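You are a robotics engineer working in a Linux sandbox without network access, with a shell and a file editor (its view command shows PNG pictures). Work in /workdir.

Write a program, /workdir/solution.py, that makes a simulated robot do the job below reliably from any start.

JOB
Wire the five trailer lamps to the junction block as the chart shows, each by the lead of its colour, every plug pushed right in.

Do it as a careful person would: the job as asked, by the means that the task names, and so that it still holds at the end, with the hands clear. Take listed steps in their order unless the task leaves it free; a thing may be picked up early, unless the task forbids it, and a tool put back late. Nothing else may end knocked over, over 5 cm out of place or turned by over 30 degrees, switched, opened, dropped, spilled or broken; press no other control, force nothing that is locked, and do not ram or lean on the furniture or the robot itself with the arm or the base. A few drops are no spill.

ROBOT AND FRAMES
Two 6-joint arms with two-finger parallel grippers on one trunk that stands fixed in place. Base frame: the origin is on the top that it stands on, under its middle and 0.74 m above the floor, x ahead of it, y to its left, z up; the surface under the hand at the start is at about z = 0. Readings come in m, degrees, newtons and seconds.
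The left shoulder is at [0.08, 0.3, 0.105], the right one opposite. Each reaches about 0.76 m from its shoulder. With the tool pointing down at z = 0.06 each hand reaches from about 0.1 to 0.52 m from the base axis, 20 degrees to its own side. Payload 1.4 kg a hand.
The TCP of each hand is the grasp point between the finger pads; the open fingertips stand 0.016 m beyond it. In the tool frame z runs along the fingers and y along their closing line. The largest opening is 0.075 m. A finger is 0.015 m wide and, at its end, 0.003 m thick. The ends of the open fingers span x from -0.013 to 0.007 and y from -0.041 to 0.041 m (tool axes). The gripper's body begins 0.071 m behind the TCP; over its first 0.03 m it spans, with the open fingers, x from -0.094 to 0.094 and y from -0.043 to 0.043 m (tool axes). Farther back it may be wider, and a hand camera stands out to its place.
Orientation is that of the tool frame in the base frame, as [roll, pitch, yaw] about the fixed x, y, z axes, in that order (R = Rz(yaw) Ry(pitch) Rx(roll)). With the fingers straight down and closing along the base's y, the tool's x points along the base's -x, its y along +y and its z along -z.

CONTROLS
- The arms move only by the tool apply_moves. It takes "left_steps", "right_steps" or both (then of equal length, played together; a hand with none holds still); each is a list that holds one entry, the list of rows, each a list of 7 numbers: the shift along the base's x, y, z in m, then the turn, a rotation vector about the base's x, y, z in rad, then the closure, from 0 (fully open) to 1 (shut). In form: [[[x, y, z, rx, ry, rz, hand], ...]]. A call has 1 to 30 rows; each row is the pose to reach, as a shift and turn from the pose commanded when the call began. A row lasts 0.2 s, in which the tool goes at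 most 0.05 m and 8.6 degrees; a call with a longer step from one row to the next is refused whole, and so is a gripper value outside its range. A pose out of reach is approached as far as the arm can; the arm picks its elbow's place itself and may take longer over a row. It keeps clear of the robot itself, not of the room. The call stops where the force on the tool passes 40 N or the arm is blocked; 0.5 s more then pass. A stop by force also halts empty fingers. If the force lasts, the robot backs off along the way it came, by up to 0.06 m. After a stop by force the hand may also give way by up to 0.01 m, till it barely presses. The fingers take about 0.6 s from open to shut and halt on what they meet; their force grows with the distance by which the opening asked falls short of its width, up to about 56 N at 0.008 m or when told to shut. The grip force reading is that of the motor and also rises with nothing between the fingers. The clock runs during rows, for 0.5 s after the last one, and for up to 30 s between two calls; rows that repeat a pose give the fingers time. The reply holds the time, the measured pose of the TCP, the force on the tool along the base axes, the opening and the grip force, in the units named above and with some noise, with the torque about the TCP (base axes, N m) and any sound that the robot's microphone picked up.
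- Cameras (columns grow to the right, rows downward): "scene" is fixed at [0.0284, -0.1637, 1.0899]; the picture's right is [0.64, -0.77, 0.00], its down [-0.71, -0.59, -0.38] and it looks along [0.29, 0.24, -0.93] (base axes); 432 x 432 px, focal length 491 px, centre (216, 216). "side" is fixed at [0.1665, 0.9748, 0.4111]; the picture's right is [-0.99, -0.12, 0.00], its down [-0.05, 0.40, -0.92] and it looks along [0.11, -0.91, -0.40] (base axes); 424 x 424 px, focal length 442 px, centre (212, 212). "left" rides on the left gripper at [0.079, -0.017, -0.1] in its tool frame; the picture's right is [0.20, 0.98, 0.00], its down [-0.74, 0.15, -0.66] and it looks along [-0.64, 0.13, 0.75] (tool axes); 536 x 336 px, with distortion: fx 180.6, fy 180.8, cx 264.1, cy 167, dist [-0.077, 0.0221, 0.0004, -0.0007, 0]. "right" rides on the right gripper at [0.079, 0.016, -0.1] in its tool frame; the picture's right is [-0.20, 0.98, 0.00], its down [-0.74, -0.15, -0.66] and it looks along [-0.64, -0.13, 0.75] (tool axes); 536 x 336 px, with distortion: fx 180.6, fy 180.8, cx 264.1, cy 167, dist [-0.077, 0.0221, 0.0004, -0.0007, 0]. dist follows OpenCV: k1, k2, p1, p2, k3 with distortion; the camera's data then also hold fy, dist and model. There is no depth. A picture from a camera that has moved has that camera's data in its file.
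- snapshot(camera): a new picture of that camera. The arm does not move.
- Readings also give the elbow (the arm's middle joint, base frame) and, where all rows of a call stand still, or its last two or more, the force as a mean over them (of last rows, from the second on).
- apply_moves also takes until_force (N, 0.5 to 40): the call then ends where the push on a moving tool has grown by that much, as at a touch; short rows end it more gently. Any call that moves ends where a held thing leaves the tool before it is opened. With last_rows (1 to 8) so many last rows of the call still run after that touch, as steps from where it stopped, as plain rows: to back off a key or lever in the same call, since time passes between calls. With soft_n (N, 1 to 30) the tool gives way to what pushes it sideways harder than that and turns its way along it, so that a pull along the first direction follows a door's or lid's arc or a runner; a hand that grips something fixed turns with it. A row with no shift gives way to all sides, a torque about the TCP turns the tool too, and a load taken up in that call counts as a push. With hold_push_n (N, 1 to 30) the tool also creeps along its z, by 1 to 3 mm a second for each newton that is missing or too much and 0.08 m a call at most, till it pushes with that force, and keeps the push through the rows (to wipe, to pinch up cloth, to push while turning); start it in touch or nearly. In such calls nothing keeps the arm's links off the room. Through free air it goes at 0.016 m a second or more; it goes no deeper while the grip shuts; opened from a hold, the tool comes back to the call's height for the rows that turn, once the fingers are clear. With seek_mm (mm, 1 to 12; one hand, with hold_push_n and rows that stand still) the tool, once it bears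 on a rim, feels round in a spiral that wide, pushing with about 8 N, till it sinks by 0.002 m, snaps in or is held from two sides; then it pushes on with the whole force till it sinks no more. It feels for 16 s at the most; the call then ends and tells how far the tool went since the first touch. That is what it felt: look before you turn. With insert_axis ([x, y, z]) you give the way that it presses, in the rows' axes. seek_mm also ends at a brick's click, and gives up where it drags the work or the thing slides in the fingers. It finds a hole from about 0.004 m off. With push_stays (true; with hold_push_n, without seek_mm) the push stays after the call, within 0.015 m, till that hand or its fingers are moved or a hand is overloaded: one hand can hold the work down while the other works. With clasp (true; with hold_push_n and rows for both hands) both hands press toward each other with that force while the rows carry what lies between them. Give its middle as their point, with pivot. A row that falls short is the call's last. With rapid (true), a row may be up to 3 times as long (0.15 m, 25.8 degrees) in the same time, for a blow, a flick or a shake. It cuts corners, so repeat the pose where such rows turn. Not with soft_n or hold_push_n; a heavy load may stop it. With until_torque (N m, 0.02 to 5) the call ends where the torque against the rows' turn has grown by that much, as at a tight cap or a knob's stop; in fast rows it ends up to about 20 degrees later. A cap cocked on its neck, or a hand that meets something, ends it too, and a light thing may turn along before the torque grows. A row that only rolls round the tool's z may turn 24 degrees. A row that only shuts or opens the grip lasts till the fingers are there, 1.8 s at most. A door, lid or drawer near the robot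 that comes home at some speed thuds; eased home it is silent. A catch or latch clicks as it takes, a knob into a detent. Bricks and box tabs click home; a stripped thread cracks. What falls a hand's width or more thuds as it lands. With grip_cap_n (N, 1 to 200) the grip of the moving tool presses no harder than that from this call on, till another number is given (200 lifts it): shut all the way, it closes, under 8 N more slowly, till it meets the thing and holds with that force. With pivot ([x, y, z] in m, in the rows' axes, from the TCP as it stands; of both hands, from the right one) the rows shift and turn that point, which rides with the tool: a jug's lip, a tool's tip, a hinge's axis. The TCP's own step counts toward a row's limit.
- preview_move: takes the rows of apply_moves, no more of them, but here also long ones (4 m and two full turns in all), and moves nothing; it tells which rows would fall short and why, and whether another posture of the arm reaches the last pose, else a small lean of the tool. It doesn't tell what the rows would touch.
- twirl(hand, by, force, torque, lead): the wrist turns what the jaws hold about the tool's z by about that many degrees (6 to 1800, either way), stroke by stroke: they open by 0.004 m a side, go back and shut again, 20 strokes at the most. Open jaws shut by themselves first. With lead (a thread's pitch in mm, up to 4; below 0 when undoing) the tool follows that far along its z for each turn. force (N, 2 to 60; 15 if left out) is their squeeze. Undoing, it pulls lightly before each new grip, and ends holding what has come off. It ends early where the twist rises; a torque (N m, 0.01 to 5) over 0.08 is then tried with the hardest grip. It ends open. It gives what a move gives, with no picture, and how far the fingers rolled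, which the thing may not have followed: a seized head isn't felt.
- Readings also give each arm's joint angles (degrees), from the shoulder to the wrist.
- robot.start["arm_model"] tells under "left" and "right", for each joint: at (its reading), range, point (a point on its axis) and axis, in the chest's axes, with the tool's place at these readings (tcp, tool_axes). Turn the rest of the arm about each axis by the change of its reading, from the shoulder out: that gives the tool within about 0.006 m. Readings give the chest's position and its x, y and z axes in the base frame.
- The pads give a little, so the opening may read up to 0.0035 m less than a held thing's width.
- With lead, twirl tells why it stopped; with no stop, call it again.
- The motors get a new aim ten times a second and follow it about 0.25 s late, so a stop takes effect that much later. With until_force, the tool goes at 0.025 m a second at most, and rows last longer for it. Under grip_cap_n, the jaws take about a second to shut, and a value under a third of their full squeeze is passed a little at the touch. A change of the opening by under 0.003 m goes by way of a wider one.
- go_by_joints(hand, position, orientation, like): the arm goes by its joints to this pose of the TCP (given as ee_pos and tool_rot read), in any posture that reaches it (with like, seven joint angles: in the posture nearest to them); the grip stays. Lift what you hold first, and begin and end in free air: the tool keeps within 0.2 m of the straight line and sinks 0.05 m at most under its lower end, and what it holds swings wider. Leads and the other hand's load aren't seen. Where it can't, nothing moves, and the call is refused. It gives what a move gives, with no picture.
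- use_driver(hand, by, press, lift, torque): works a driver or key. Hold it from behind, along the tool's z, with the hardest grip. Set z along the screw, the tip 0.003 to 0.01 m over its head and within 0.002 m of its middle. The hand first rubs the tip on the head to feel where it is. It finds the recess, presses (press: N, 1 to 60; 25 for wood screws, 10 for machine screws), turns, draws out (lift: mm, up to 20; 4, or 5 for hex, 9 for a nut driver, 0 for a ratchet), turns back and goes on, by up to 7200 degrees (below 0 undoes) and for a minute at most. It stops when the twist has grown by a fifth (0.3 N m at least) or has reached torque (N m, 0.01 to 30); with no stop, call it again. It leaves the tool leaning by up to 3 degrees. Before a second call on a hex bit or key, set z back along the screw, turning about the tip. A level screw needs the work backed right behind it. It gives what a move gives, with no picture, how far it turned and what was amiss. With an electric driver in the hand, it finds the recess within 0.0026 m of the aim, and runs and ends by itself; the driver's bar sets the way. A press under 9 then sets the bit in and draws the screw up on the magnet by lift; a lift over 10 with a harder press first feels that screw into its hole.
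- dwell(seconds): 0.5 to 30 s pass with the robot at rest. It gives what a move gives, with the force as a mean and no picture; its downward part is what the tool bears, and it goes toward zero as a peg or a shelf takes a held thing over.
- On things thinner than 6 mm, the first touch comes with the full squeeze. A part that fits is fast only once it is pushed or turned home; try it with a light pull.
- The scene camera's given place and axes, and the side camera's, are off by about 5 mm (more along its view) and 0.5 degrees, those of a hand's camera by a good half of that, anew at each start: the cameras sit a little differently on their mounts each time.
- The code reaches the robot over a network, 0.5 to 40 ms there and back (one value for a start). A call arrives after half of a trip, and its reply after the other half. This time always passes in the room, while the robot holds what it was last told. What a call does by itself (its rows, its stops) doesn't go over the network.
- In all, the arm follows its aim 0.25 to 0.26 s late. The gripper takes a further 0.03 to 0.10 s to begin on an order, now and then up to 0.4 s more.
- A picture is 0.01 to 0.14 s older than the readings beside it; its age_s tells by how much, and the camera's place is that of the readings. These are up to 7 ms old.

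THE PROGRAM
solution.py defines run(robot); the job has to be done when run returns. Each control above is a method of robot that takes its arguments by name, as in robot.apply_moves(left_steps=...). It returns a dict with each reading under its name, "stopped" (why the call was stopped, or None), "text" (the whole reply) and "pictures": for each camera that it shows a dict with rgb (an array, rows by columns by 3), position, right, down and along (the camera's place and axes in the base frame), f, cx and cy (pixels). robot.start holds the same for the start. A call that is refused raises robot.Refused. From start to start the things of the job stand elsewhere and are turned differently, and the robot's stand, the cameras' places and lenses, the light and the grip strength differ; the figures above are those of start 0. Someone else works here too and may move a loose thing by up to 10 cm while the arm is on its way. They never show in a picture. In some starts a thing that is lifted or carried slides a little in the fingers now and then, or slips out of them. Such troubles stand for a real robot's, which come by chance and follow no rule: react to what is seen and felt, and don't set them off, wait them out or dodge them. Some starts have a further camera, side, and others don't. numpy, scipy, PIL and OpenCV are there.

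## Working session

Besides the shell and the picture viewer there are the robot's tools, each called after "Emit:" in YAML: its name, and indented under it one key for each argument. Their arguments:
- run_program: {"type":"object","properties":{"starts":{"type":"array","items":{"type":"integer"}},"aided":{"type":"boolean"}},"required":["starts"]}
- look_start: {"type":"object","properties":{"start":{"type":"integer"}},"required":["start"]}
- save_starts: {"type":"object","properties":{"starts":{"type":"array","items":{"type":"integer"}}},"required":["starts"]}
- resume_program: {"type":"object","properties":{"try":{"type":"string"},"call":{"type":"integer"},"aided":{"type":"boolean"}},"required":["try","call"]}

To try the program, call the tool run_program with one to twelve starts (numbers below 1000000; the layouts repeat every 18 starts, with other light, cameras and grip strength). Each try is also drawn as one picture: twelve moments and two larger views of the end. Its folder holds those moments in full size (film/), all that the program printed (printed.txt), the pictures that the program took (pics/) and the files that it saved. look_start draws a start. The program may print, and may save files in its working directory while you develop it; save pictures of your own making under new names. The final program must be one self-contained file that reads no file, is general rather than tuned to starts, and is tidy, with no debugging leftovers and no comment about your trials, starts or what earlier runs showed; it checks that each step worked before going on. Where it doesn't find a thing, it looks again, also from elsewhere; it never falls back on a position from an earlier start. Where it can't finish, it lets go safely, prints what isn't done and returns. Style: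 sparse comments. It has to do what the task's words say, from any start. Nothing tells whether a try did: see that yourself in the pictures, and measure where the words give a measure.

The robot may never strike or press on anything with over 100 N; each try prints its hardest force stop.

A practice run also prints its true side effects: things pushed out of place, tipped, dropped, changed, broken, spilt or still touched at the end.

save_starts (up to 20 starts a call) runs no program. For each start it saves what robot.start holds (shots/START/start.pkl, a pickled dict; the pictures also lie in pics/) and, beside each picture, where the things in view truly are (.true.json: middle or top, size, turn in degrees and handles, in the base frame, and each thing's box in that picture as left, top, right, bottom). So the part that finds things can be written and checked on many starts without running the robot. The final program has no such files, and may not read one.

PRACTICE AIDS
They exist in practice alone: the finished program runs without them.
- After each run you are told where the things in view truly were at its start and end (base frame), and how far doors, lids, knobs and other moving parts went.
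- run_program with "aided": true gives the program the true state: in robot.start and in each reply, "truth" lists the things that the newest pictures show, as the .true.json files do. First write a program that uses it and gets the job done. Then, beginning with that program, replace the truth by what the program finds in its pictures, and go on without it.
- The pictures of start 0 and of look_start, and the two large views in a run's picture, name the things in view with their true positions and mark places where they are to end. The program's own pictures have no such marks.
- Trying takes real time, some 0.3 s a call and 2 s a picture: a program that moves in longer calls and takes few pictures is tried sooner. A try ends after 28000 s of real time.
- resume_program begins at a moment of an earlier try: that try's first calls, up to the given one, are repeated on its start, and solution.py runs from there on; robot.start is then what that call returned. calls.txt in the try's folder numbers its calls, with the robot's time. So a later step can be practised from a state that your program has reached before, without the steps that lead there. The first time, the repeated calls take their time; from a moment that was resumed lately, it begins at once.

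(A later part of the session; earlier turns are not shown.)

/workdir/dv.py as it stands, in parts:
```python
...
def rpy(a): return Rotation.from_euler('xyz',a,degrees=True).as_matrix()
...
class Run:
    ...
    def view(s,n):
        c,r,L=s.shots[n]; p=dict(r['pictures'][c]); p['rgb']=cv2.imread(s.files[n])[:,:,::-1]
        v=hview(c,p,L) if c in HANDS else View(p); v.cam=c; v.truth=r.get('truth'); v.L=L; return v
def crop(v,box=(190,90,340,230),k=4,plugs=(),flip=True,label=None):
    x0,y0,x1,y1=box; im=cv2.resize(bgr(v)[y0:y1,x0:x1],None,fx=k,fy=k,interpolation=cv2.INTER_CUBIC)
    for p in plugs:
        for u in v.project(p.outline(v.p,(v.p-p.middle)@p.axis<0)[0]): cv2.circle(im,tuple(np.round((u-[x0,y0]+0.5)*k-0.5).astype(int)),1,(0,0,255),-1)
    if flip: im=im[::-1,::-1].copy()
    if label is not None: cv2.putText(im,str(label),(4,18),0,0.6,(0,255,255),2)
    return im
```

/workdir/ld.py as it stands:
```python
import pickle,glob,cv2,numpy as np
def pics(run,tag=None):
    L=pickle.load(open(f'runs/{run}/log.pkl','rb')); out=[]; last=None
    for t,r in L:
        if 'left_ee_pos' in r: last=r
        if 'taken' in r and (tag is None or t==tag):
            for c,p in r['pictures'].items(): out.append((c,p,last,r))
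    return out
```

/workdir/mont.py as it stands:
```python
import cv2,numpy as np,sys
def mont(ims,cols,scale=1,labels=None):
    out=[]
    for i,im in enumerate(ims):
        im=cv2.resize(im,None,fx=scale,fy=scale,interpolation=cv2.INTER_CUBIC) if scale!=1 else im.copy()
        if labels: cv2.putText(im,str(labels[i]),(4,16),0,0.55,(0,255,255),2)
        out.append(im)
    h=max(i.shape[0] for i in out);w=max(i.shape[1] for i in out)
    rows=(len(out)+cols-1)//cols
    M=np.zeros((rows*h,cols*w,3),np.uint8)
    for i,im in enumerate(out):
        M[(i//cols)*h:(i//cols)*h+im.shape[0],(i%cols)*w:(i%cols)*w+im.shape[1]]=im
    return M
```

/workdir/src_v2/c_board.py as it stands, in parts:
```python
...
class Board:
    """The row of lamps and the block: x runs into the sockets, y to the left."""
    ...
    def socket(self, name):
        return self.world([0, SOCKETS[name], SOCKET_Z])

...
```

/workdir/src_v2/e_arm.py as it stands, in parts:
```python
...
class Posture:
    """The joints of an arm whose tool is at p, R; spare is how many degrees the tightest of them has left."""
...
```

View /workdir/runs/007_start16/film.png

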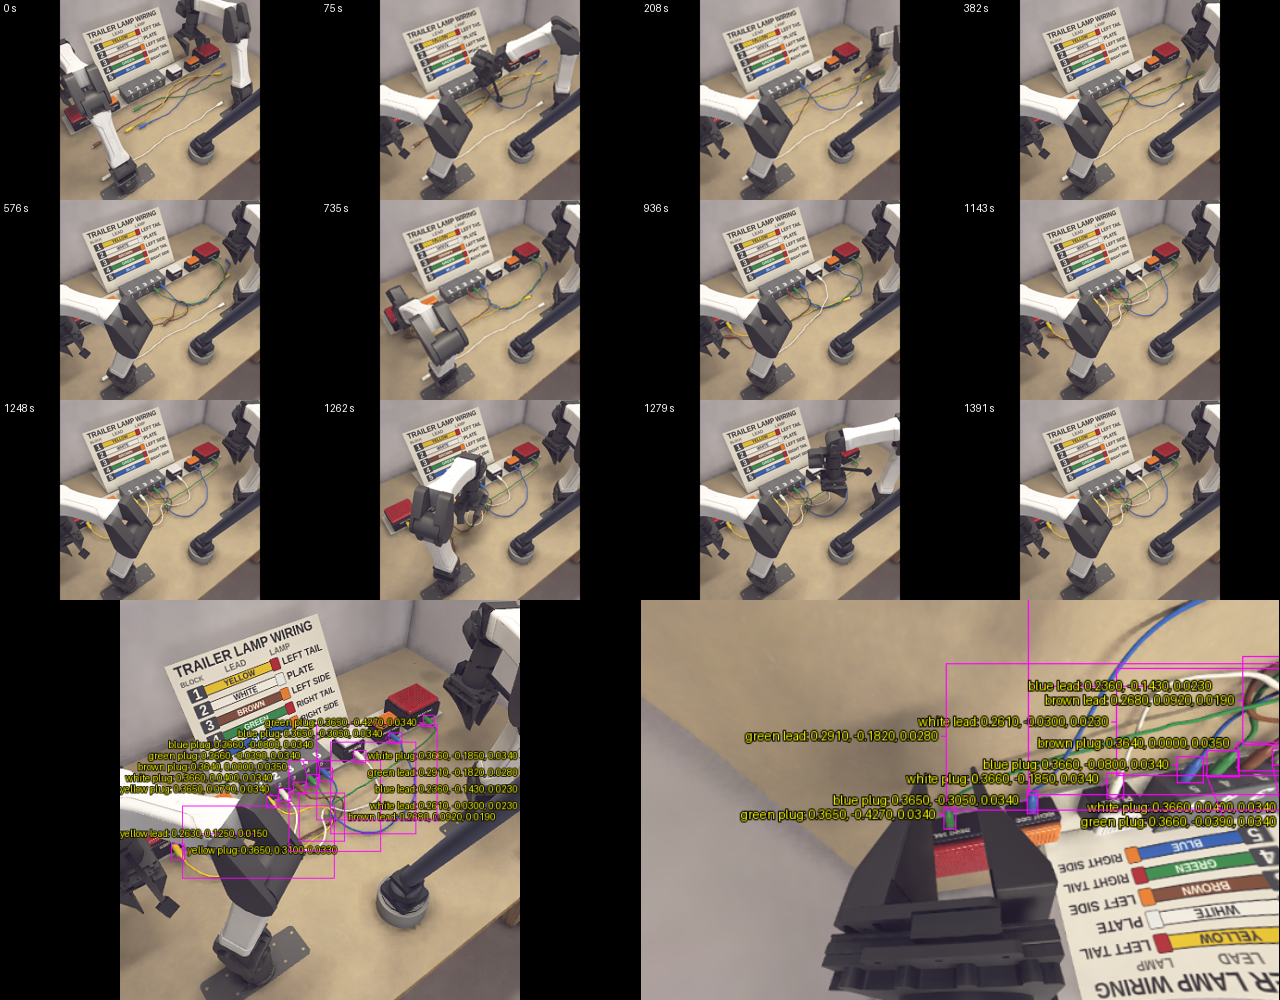

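```bash
cd /workdir; cat > t21.py <<'EOF'
from dv import *
import sys
for d in sorted(glob.glob(f'runs/{sys.argv[1]}_start*')):
    r=Run(d.split('/')[1]); b=[k for n in r.keeps for t,k in r.keeps[n] if t=='board'][0]; B=Board(b['origin'],b['yaw']); H={}
    seats={k['name']:(n,k['colour']) for n in sorted(r.keeps) for t,k in r.keeps[n] if t=='seat'}
    for name,(n0,c) in seats.items():
        h=[]
        for n in sorted(r.shots):
            if n<n0: continue
            for t in r.calls[n][2].get('truth') or []:
                if t['name']==c+' plug' and np.linalg.norm(t['centre']-B.socket(name)+0.0155*X)<0.03:
                    x=round(t['centre'][0]*1e3)
                    if not h or h[-1][1]!=x: h.append((n,x))
        H[name]=h
    x0=np.median([h[-1][1] for h in H.values() if h])
    print(d.split('start')[1],x0,' | '.join('%s %s'%(k,' '.join('%d@%d'%(x-np.ceil(x0),n) for n,x in h)) for k,h in H.items() if len(h)!=1 or h[0][1]<x0-0.6))
EOF
python3 t21.py 007; grep -E "GRASP|LOST|CROWD|UNREACH|BAD|SLIP|NOT IN|HOME|DROPPED|RESEAT|SCAN|NO ROUTE|passed" runs/007_start8/dbg.txt | sed -E 's/array//g; s/behind /b/; s/ flip/ f/; s/ lean/ l/; s/ roll/ r/; s/ entry 0//; s/ true .*//; s/.* -> t[0-9.]+ //; s/the force on the tool//; s/([0-9])\.[0-9]+ /\1 /g' | cut -c1-110 | awk '/HOME/{printf " => %s %s",$2,$(NF); next} /GRASP/{printf "\n%s",$0; next} {printf " | %s",$0}'
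```

```text
13 416.0 left tail 0@51 -1@554 -2@556 -1@803 | right tail -1@128
16 365.5 3 -2@503
4 366.0 right side -1@153 | left side 0@231 -1@246 | left tail -1@302 | right tail -1@380
6 416.0 left tail -1@69 -3@430 -2@558 | left side -1@148 | 1 0@247 -2@430 0@586 | right tail -1@297 | plate -2@375
8 315.0 1 1@355 0@441 | 4 1@479 -1@925
9 416.0 left side -1@158 | left tail -1@277 | right tail -1@368

[24] GRASP blue right b0 [214 203 6.5] 102 f 0 l 35 r 0 -> 5 cost 0.000 => HOME 0.001
[64] GRASP brown left b0 [273 326 6.5] 93 f 0 l 35 r 0 -> left side cost 0.278 => HOME 0.001
[95] GRASP yellow left b0 [203 374 6.5] 91 f 0 l 35 r 0 -> left tail cost 0.117 => HOME 0.002
[136] GRASP brown left b0 [ 289 -243 6.5] -69 f 0 l 35 r 0 -> 3 cost 0.245 | [138] UNREACHABLE
[143] GRASP brown right b0 [ 289 -243 6.5] -69 f 0 l 35 r 0 -> 3 cost 1.045 => HOME 0.002
[174] GRASP blue right b0 [ 171 -406 6.5] -99 f 0 l 35 r -9 -> right side cost 0.441 | [229] NOT IN
[242] GRASP blue right b0 [ 225 -516 6.5] -89 f 0 l 35 r 0 -> right side cost 0.941 | [308] NOT IN
[321] GRASP yellow left b0 [ 197 -185.  6.5] -105 f 0 l 35 r 0 -> 1 cost 0.000 => HOME 0.001
[360] GRASP green right b0 [ 132 -381 6.5] -88 f 0 l 35 r -17 -> right tail cost 1.355
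[368] GRASP blue right b0 [ 152 -427 6.5] -120 f 0 l 35 r 0 -> right side cost 1.741 | [432] NOT IN
[444] GRASP green right b0 [121 205 6.5] 85 f 0 l 35 r 0 -> 4 cost 0.693 => HOME 0.001
[484] GRASP blue right b0 [ 188. -233 2.3] -90 f 180 l 5 r 0 -> (([220. , -40. , 2.3]), -87.14951718799902) co
[511] GRASP white left b0 [ 122 -187 6.5] -78 f 0 l 35 r 0 -> plate cost 0.460 | [513] CROWDED
[518] GRASP blue right b0 [ 277 -318.  6.5] -15 f 0 l 35 r 0 -> right side cost 3.224 | [ 258 -312 13.3] F [-2 1 12.2] w29 stopped in row 2 (right hand):  passed its limit at 46  | [541] NOT IN
[555] GRASP green right b0 [ 132 -397 6.5] -92 f 0 l 35 r -17 -> right tail cost 0.727 | [566] SCAN
[593] GRASP white left b0 [117. 399 6.5] 91 f 0 l 35 r 17 -> 2 cost 2.269 | [660] NOT IN
[673] GRASP white left b0 [157 483 6.5] 105 f 0 l 35 r 0 -> 2 cost 0.919 => HOME 0.000
[714] GRASP blue right b0 [ 188 -205 2.3] -82 f 180 l 5 r 0 -> (([180. , -20. , 2.3]), -73.98430981224787) cos
[725] GRASP green right b0 [ 132 -397 6.5] -93 f 0 l 35 r -17 -> right tail cost 0.718
[736] GRASP blue right b0 [ 267 -320.  6.5] 165 f 180 l 20 r 0 -> (([ 200. , -160. , 6.5]), -40.0) cost 2.967
[747] GRASP green right b0 [ 132 -397 6.5] -92 f 0 l 35 r -17 -> right tail cost 2.727 | [758] SCAN
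[785] GRASP white right b0 [ 73 -144 6.5] -62 f 180 l 10 r 14 -> (([ 220. , -140. , 6.5]), -80.0) cost 2.751
[796] GRASP blue right b0 [ 188. -185 2.3] -89 f 180 l 5 r 0 -> (([200. , 20. , 2.3]), -79.12957417115253) cos
[807] GRASP blue right b0 [ 187 -165 2.3] -84 f 180 l 5 r 0 -> (([200. , 40. , 2.3]), -79.56621542102737) cost
[818] GRASP white right b0 [ 73 -144 6.5] -62 f 180 l 10 r 14 -> (([ 240. , -160. , 6.5]), -40.0) cost 5.510
[829] GRASP blue right b0 [ 193 -224 2.3] -69 f 180 l 5 r 0 -> (([200. , -40. , 2.3]), -76.6860424085106) cost | [840] SCAN
[867] GRASP white left b0 [173 24 2.3] -140 f 0 l 5 r 0 -> (([220. , 280. , 2.3]), -108.81777521700462) cost 6 | [870] LOST
[876] GRASP green left b0 [ 101 -133 2.3] -80 f 0 l 5 r 0 -> (([160. , -60. , 2.3]), -94.661467914718) cost 7.
[882] GRASP blue right b0 [ 184 -145 2.3] -83 f 180 l 5 r 0 -> (([180. , 40. , 2.3]), -76.65126666751287) cost
[893] GRASP white left b0 [ 81 -144 2.3] 161 f 180 l 5 r 0 -> (([ 180. , -100. , 2.3]), -156.00844332873382) c
[901] GRASP green left b0 [ 99 -115 2.3] -80 f 0 l 5 r 0 -> (([160. , -60. , 2.3]), -94.65827659459795) cost 7 | [928] SCAN
[957] GRASP green right b0 [222 166 6.5] -119 f 180 l 20 r 0 -> (([ 220. , -360. , 6.5]), -100.0) cost 3.407
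[968] GRASP blue left b0 [ 179 -121 2.3] -78 f 0 l 5 r 0 -> (([160. , 60. , 2.3]), -74.46398552691359) cost 4.
[994] GRASP blue left b0 [ 231 -137 6.5] -19 f 0 l 35 r 0 -> right side entry -28 cost 0.933 | [996] LOST
[1001] GRASP blue left b0 [ 231 -137 6.5] -19 f 0 l 35 r 0 -> right side entry -28 cost 2.933 | [1003] LOST
[1008] GRASP green left b0 [272. 277 2.3] -92 f 180 l 5 r 0 -> (([180. , -20. , 2.3]), 79.52243503570784) cost | [1017] BAD WIDTH 0.000 | [1024] SCAN
[1051] GRASP green left b0 [213 157 6.5] -116 f 0 l 5 r 0 -> (([220. , -60. , 6.5]), -20.0) cost 5.087
[1077] GRASP green right b0 [228 -35 6.5] -19 f 0 l 35 r 0 -> right tail cost 0.000
[1088] GRASP green right b0 [214 -42 6.5] -21 f 0 l 35 r -9 -> right tail cost 2.377
[1099] GRASP white left b0 [107 150 2.3] -155 f 0 l 5 r 0 -> (([240. , 200. , 2.3]), -115.50893736393259) cost
[1127] GRASP white right b0 [ 84 -79 2.3] -116 f 180 l 5 r 0 -> (([ 180. , -100. , 2.3]), -156.7169356767656)  | [1138] SCAN
[1165] GRASP blue right b0 [ 244 -136 6.5] -24 f 0 l 20 r 0 -> (([ 220. , -200. , 6.5]), -59.99999999999999) c
[1176] GRASP green right b0 [168 -24 2.3] -34 f 0 l 5 r 0 -> (([ 200. , -280. , 2.3]), 86.17632009519549) cost
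[1187] GRASP white right b0 [ 75 -97 2.3] -108 f 180 l 10 r 14 -> (([ 160. , -100. , 2.3]), -152.3533374125288
[1198] GRASP blue left b0 [162 -82 2.3] -45 f 0 l 5 r 0 -> (([200. , 0. , 2.3]), -75.44791294402056) cost 5.89
```

View /workdir/runs/007_start8/film.png

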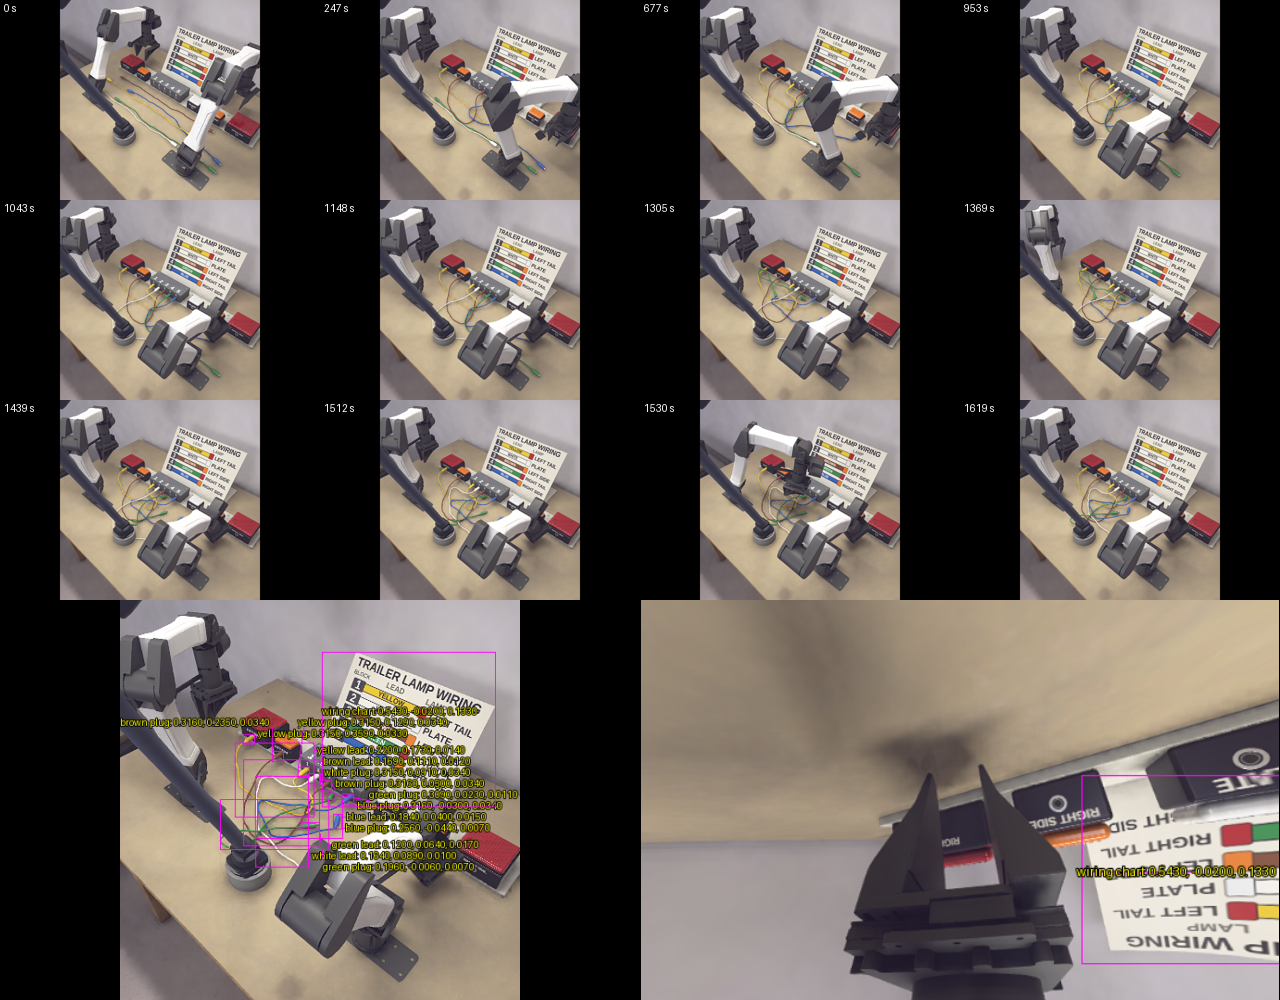

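```bash
cd /workdir; sed -n '/^\[360\] GRASP/,/^\[364\]/p' runs/007_start8/dbg.txt | cut -c1-170;  sed -n '/^\[518\] GRASP/,/^\[562\]/p' runs/007_start8/dbg.txt | cut -c1-190 | grep -vE "sight|room|plugs|options"; python3 - <<'EOF'
from dv import *
r=Run('007_start8')
for n in (361,362,519,520,521,522,523,524,525,535,536,537,545,546,550,556,557,726):
    k,a,x=r.calls[n]
    if 'right_joint angles' in x: print(n,x['right_joint angles'],np.degrees(Posture('right',np.array(x['right_ee_pos']),rpy(x['right_tool_rot'])).joints).round(),[l for l in x['text'].split('\n') if ':' not in l[:22] and 'allow' not in l])
EOF
```

```text
[360] GRASP green right behind 0.017 [ 132.6 -381.6 6.5] -88.766 flip 0 lean 35 roll -17 -> right tail entry 0 cost 1.355
[360] travel right 16
[361]  mv r 17 [-72.8 24.3 -57.1] [-35.3 -10.4 -81.1] -> t481.9 [ 135.9 -374.4 95.7] F [2.1 0.2 0.6] w30.5 
[362] refind [ 118.9 -383.8 10.5] -88.515 0.983 0.967 true (128 -386 7) tilt 90
[362] room [25. 25.]
[363]  mv r 3 [-15.2 -2.4 -39.6] [-0.2 0.2 -0.1] -> t483.0 [ 126.7 -376.2 70.7] F [2.1 1.5 0.8] w23.4 
[363] travel right 17
[364]  mv r 18 [ 73.3 -23.8 79.3] [37.2 11.9 80.8] -> t487.2 [ 199.5 -399.3 149.8] F [ 0.1 -0.4 -0.6] w30.4 
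[518] GRASP blue right behind 0.017 [ 277.6 -318.  6.5] -15.040 flip 0 lean 35 roll 0 -> right side entry 0 cost 3.224
[518] travel right 8
[519]  mv r 9 [ 72.1 83.4 -52.9] [ -4.2 -31.8 -14.6] -> t685.6 [ 271.5 -315.6 96.5] F [0.5 0.3 0.6] w29.8 
[520] refind [ 272. -319.  6.1] -14.531 0.878 1.000 true (276 -315 7) tilt 90
[521]  mv r 3 [ -6.8 -2.5 -47.6] [-0.3 -0.3 -0.5] -> t687.1 [ 265.5 -319.1 49.4] F [ 0.9 -0.9 2.1] w29.8 
[522] refind [ 269.8 -315.2 7.7] -14.472 0.939 1.000 true (276 -315 7) tilt 90
[523]  mv r 1 [ -3.2 5. -10.7] [0.3 0.2 0.5] -> t688.2 [ 261.7 -313.5 38. ] F [ 1.8 -0.7 1.9] w29.8 
[524]  mv r 2 [ 1.2 0.1 -13.6] [-0.3 -0. -0.1] -> t689.1 [ 262.9 -314.1 25.4] F [-0.3 0.6 2.6] w29.8 
[525]  mv r 3 [ 0. 0.7 -7. ] [0. 0. 0.] -> t690.2 [ 262.5 -313.2 18.3] F [-0.1 -1.4 1.5] w29.8 
[526]  mv r 2 [ 0. 0. -5.] [0. 0. 0.] -> t691.1 [ 262.2 -313.1 13.6] F [-5.2 0. 9.2] w29.7 
[527]  mv r 2 [ 0. 0. -5.] [0. 0. 0.] -> t692.0 [ 261.7 -313.5 12.2] F [-12.9 2.3 32.4] w29.3 
[527] touch -10.000 [-1.2 -0.1 -6.2]
[528]  mv r 1 [0. 0. 3.3] [0. 0. 0.] -> t692.7 [ 262.1 -313.4 12.9] F [-7.7 2. 18.5] w29.3 
[529] down -5.465 rel [-2.9 1.1 2.4] 0.890 true (276 -315 7) tilt 90
[530]  mv r 1 [0. 0. 5.] [0. 0. 0.] -> t693.6 [ 262.8 -313.5 15.7] F [-2.4 1. -0.3] w29.9 
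[531]  mv r 1 [-3.1 1.5 1.1] [0.1 0.2 0. ] -> t694.3 [ 260.3 -311.3 17.4] F [ 1.3 -1.4 0.5] w29.9 
[532]  mv r 3 [-0.6 -0.7 -6.6] [0. 0. 0.] -> t695.4 [ 258.4 -312.3 13.1] F [-9.7 3.4 17.3] w29.6 
[533]  mv r 2 [ 0. 0. -5.] [0. 0. 0.] -> t696.5 [ 258.4 -312.1 13.3] F [-2.9 1.5 12.2] w29.6 stopped in row 2 (right hand): the force on the tool passed its limit at 46 
[533] touch -7.000 [-1.3 -0.1 0.5]
[534]  mv r 1 [ 1.3 -0.4 -0.4] [0. 0. 0.] -> t697.4 [ 258.5 -312.3 13.1] F [-12.8 0.8 19.2] w29.6 
[535] down -2.168 rel [3.7 0.6 1.6] 0.890 true (276 -315 7) tilt 90
[536]  mv r 3 [ 0. 0. -1.] [0. 0. 0.] -> t698.7 [ 258.6 -317.2 12.6] F [-5. 0.9 12.3] w12.2 
[537]  mv r 5 [-17.4 4.7 45.9] [-0. 0. -0.] -> t699.6 [ 245.5 -311. 21.6] F [ 0.3 -1.4 -2.7] w12.2 
[538] held [19.3 0. 1.1] [57.2 0. -2.6] ref [ 5. -0.2 0.9] 0.554 true (262 -316 14) tilt 93
[538] travel right 12
[539]  mv r 13 [20.9 20.1 29.2] [-1.8 -3.5 18.1] -> t700.5 [ 245.5 -310.7 21.6] F [ 0.4 -2.2 -1.4] w12.2 
[539] travel right 11
[540]  mv r 12 [20.9 31.8 52.2] [-1.9 -3.5 17.9] -> t701.2 [ 245.5 -310.7 21.6] F [ 0.2 -1.2 -1.3] w12.2 
[540] travel right 7
[541]  mv r 8 [21.4 78.5 53.4] [-2.1 -2.6 17.4] -> t702.0 [ 245.5 -310.7 21.6] F [ 0. -0.8 -1.6] w12.2 
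[541] NOT IN
[541] travel right 11
[542]  mv r 12 [-28.3 -44.4 23.5] [ 0.4 -0.7 -45.5] -> t703.6 [ 245.6 -310.7 21.7] F [ 0.7 -1.3 -0.9] w12.2 
[542] travel right 7
[543]  mv r 8 [26.5 -5.9 23.4] [ 0.6 -0.5 -0.5] -> t704.4 [ 245.6 -310.7 21.7] F [ 1.1 -1.1 -1.5] w12.2 
[544]  mv r 2 [0. 0. 0.] [0. 0. 0.] -> t705.3 [ 245.9 -310.5 21.8] F [-1.4 -2.1 -1.2] w23.1 
[545]  mv r 5 [-10.2 2.6 45. ] [ 0. -0. -0.] -> t706.0 [ 246. -310.5 21.8] F [-0.8 -1.3 -1.4] w23.1 
[545] travel right 10
[546]  mv r 11 [-46. -89.5 128.2] [ 4.7 31.1 14. ] -> t707.3 [ 246.1 -310.3 22.2] F [1.2 0.8 0.5] w30.4 
[547]  mv r 5 [-18. 0. 45.] [-0. -0. 0.] -> t708.0 [ 246. -310.3 22.2] F [0.8 0.4 0.5] w30.4 
[547] travel right 10
[548]  mv r 11 [-46. -89.7 127.8] [ 4.2 31.3 14.3] -> t708.8 [ 246. -310.3 22.2] F [ 1.1 1.5 -0.1] w30.4 
[549]  mv r 5 [-18. 0. 45.] [-0. -0. 0.] -> t709.5 [ 246. -310.3 22.2] F [ 1. 1.6 -0.4] w30.4 
[549] travel right 10
[550]  mv r 11 [-46. -89.7 127.8] [ 4.2 31.3 14.3] -> t710.2 [ 246. -310.3 22.2] F [ 0.7 0.3 -0.2] w30.4 
[551]  mv r 5 [-18. 0. 45.] [-0. -0. 0.] -> t711.0 [ 246. -310.3 22.2] F [0.7 1.8 0.4] w30.4 
[555] GRASP green right behind 0.017 [ 132.3 -397.8 6.5] -92.754 flip 0 lean 35 roll -17 -> right tail entry 0 cost 0.727
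[555] travel right 16
[556]  mv r 17 [-110.3 -82. 72.3] [-11.2 14.4 -77.4] -> t716.6 [ 246. -310.3 22.1] F [0.7 1.2 0.5] w30.4 
[556] travel right 10
[557]  mv r 11 [-46. -89.7 127.9] [ 4.2 31.3 14.3] -> t717.3 [ 245.9 -310.3 22.1] F [ 0.9 1.4 -0.3] w30.4 
[558]  mv r 5 [-18. 0. 45.] [-0. -0. 0.] -> t718.0 [ 245.9 -310.3 22.1] F [0.8 0.9 0.8] w30.4 
[558] travel right 10
[559]  mv r 11 [-45.9 -89.7 127.9] [ 4.2 31.3 14.3] -> t718.8 [ 245.9 -310.3 22.1] F [ 0.4 0.8 -0.1] w30.4 
[560]  mv r 5 [-18. 0. 45.] [-0. -0. 0.] -> t719.5 [ 245.9 -310.3 22.1] F [1.4 0.6 0.8] w30.4 
[560] travel right 10
[561]  mv r 11 [-45.9 -89.7 127.9] [ 4.2 31.3 14.3] -> t720.2 [ 245.9 -310.3 22.1] F [ 0.7 0.4 -0.6] w30.4 
[562]  mv r 5 [-18. 0. 45.] [-0. -0. 0.] -> t720.9 [ 245.9 -310.3 22.1] F [ 1.3 1. -1.3] w30.4 
361 [-6.9, -31.0, 0.0, 136.6, 85.3, 126.7, 79.8] [ -7. -31. 123.  99. -37.  80.] []
519 [-0.7, -36.9, 0.0, 139.8, 43.2, 97.3, 11.2] [ -1. -37. 126.  57.  -7.  11.] []
521 [-1.1, -38.1, 0.0, 151.2, 32.5, 98.1, 11.3] [ -1. -38. 137.  46.  -8.  11.] []
523 [0.0, -38.4, 0.0, 153.8, 30.5, 97.9, 12.1] [  0. -38. 140.  44.  -8.  12.] []
524 [0.1, -37.5, 0.0, 156.7, 26.3, 98.2, 12.0] [  0. -37. 143.  40.  -8.  12.] []
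525 [0.5, -36.9, 0.0, 158.1, 24.4, 98.4, 12.2] [  1. -37. 144.  38.  -8.  12.] []
536 [1.2, -36.6, 0.0, 159.2, 23.6, 100.6, 12.4] [  1. -37. 145.  37. -11.  12.] []
537 [2.7, -42.1, 0.0, 158.6, 30.2, 100.4, 13.9] [  3. -42. 145.  44. -10.  14.] ["right hand out of reach, approached as far as the arm can: row 2 (row 2: the arm would meet the robot's body; short by 0.009 m and 0.0 degrees)"]
545 [2.7, -41.6, 0.0, 158.3, 30.3, 100.3, 14.0] [  3. -42. 145.  44. -10.  14.] ["right hand out of reach, approached as far as the arm can: row 1 (row 1: the arm would meet the robot's body; short by 0.01 m and 0.0 degrees)"]
546 [2.1, -42.0, 0.0, 158.4, 30.3, 99.5, 13.9] [  2. -42. 145.  44. -10.  14.] ["right hand out of reach, approached as far as the arm can: row 1 (row 1: the arm would meet the robot's body; short by 0.015 m and 0.0 degrees)"]
550 [2.1, -42.0, 0.0, 158.4, 30.3, 99.5, 13.9] [  2. -42. 145.  44. -10.  14.] ["right hand out of reach, approached as far as the arm can: row 1 (row 1: the arm would meet the robot's body; short by 0.016 m and 0.0 degrees)"]
556 [2.1, -42.0, 0.0, 158.4, 30.3, 99.5, 13.9] [  2. -42. 145.  44. -10.  14.] ["right hand out of reach, approached as far as the arm can: row 1 (row 1: the arm would meet the robot's body; short by 0.016 m and 0.0 degrees)"]
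557 [2.1, -42.0, 0.0, 158.4, 30.3, 99.5, 13.9] [  2. -42. 145.  44. -10.  14.] ["right hand out of reach, approached as far as the arm can: row 1 (row 1: the arm would meet the robot's body; short by 0.015 m and 0.0 degrees)"]
726 [2.7, -42.0, 0.0, 158.2, 30.6, 99.9, 14.0] [  3. -42. 144.  44. -10.  14.] ["right hand out of reach, approached as far as the arm can: row 1 (row 1: the arm would meet the robot's body; short by 0.014 m and 0.0 degrees)"]
```

```bash
cd /workdir; for a in "16 165 178" "16 230 250" "8 242 258"; do set -- $a; sed -n "/^\[$2\] GRASP/,/^\[$3\]/p" runs/007_start$1/dbg.txt | grep -E "refind|down|held|touch" | cut -c1-140; done; cat t10.py; python3 - <<'EOF'
from dv import *
ims=[]
for s,ns in ((13,(426,427,435,436,510,554,645,653,661,669)),(16,(510,512)),(8,(870,996))):
    r=Run(f'007_start{s}')
    for n in ns:
        m=max(k for k in r.shots if k<=n); v=r.view(m)
        if ims and lastm==m: continue
        lastm=m; ims.append(crop(v,(150,70,390,260),1.5,label=f'{s}/{m}'))
while len(ims)%4: ims.append(0*ims[0])
cv2.imwrite('v/a.png',np.vstack([np.hstack(ims[i:i+4]) for i in range(0,len(ims),4)]))
EOF
```

```text
[167] refind [ 286.6 -487.6 19.4] -76.862 0.967 1.000 true (293 -490 10) tilt 104
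[169] refind [ 288.3 -483.5 20.1] -78.032 0.946 0.964 true (293 -490 10) tilt 104
[175] touch -15.000 [ -0.8 -0.3 -11.1]
[177] down -10.717 rel [-2.5 2.1 7.2] 0.892 true (293 -490 10) tilt 104
[232] refind [ 317.8 -408.2 17.8] -35.418 0.953 1.000 true (325 -408 11) tilt 109
[234] refind [ 317.4 -405.7 17.5] -36.377 1.000 1.000 true (325 -408 11) tilt 109
[240] touch -15.000 [ 0.4 0.2 -11.3]
[242] down -10.414 rel [-2.5 1.1 7. ] 0.860 true (325 -408 11) tilt 109
[246] touch -7.000 [-1.1 -0.3 -3.3]
[248] down -8.148 rel [1.2 0.9 6.2] 0.892 true (325 -408 11) tilt 109
[244] refind [ 216.8 -501.1 17.9] -95.119 0.984 1.000 true (222 -510 11) tilt 108
[246] refind [ 221. -494.7 18.6] -95.362 1.000 1.000 true (222 -510 11) tilt 108
[253] touch -20.000 [ -2.3 1. -15.5]
[255] down -12.825 rel [-2.2 2.1 9.5] 0.748 true (222 -510 11) tilt 108
[258] held [10.6 0. 10.5] [57.3 0. 0.6] ref [-3.1 0.2 1.1] 0.394 true (219 -494 51) tilt 108
from dv import *
import sys
r=Run(sys.argv[1]); tags=sys.argv[2].split(','); lo,hi=int(sys.argv[3]),int(sys.argv[4]); ims=[]
mounts={}
for l in open(r.dir+'/dbg.txt'):
    if ' mount ' in l: mounts[l.split()[2]]=np.array(l.split('[')[2].split(']')[0].split(),float)/1e3
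for n,ks in r.keeps.items():
    if not lo<=n<=hi or n not in r.shots: continue
    for tag,k in ks:
        if tag not in tags: continue
        v=r.view(n); c=v.cam; S=r.calls[0][2]; v0=View(dict(S['pictures'][c],rgb=v.rgb)); R0=rpy(S[c+'_tool_rot']); eye=((v0.p-S[c+'_ee_pos'])@R0, R0.T@v0.R)
        R=v.R@eye[1].T; p=v.p-R@eye[0]; v.p=v.p+R@mounts[c]
        P=[]
        if tag=='plug': P=[Plug(k['colour'],k['front'],k['axis'])]
        if tag in('held','ref'): P=[Plug(k['colour'],k['front'],k['axis']).moved(p,R)]
        box=(195,100,335,225) if c=='left' else (195,100,335,225)
        ims.append(crop(v,box,3,P,label='%d %s'%(n,tag)))
cv2.imwrite('v/a.png',mont(ims,4) if 0 else np.vstack([np.hstack((ims[i:i+4]+[0*ims[0]]*3)[:4]) for i in range(0,len(ims),4)]))
```

View /workdir/v/a.png

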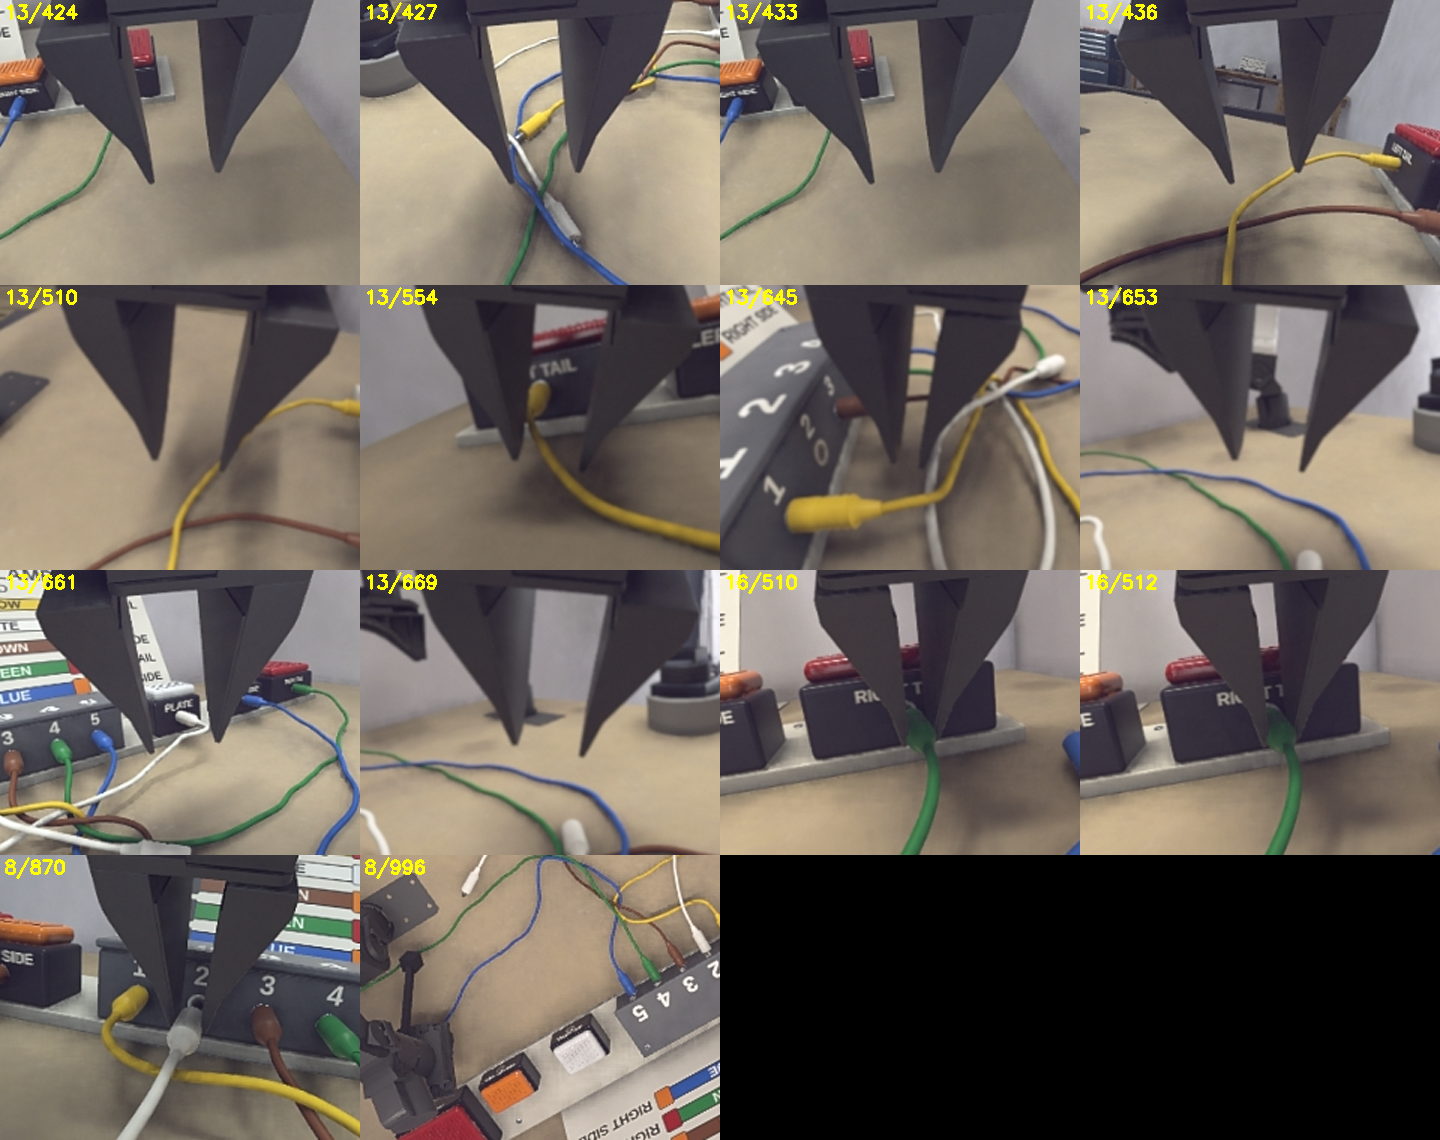

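```bash
cd /workdir; ls; wc -l src/*.py
```

```text
ba.py
ba2.py
col1.py
devwrap.py
dv.py
geo.py
ld.py
lib0.py
mk.py
mont.py
pics
ring1.py
runs
sh.py
shots
solution.py
src
src_v1
src_v2
start0
t1.py
t10.py
t11.py
t12.py
t13.py
t14.py
t15.py
t16.py
t17.py
t18.py
t19.py
t2.py
t20.py
t21.py
t3.py
t4.py
t5.py
t6.py
t7.py
t8.py
t9.py
v
x1.py
x2.py
  114 src/a_base.py
  138 src/b_view.py
  174 src/c_board.py
  266 src/d_plug.py
  214 src/e_arm.py
  100 src/f_cell.py
  184 src/g_plan.py
   48 src/h_chart.py
  193 src/j_watch.py
  267 src/k_job.py
 1698 total
```

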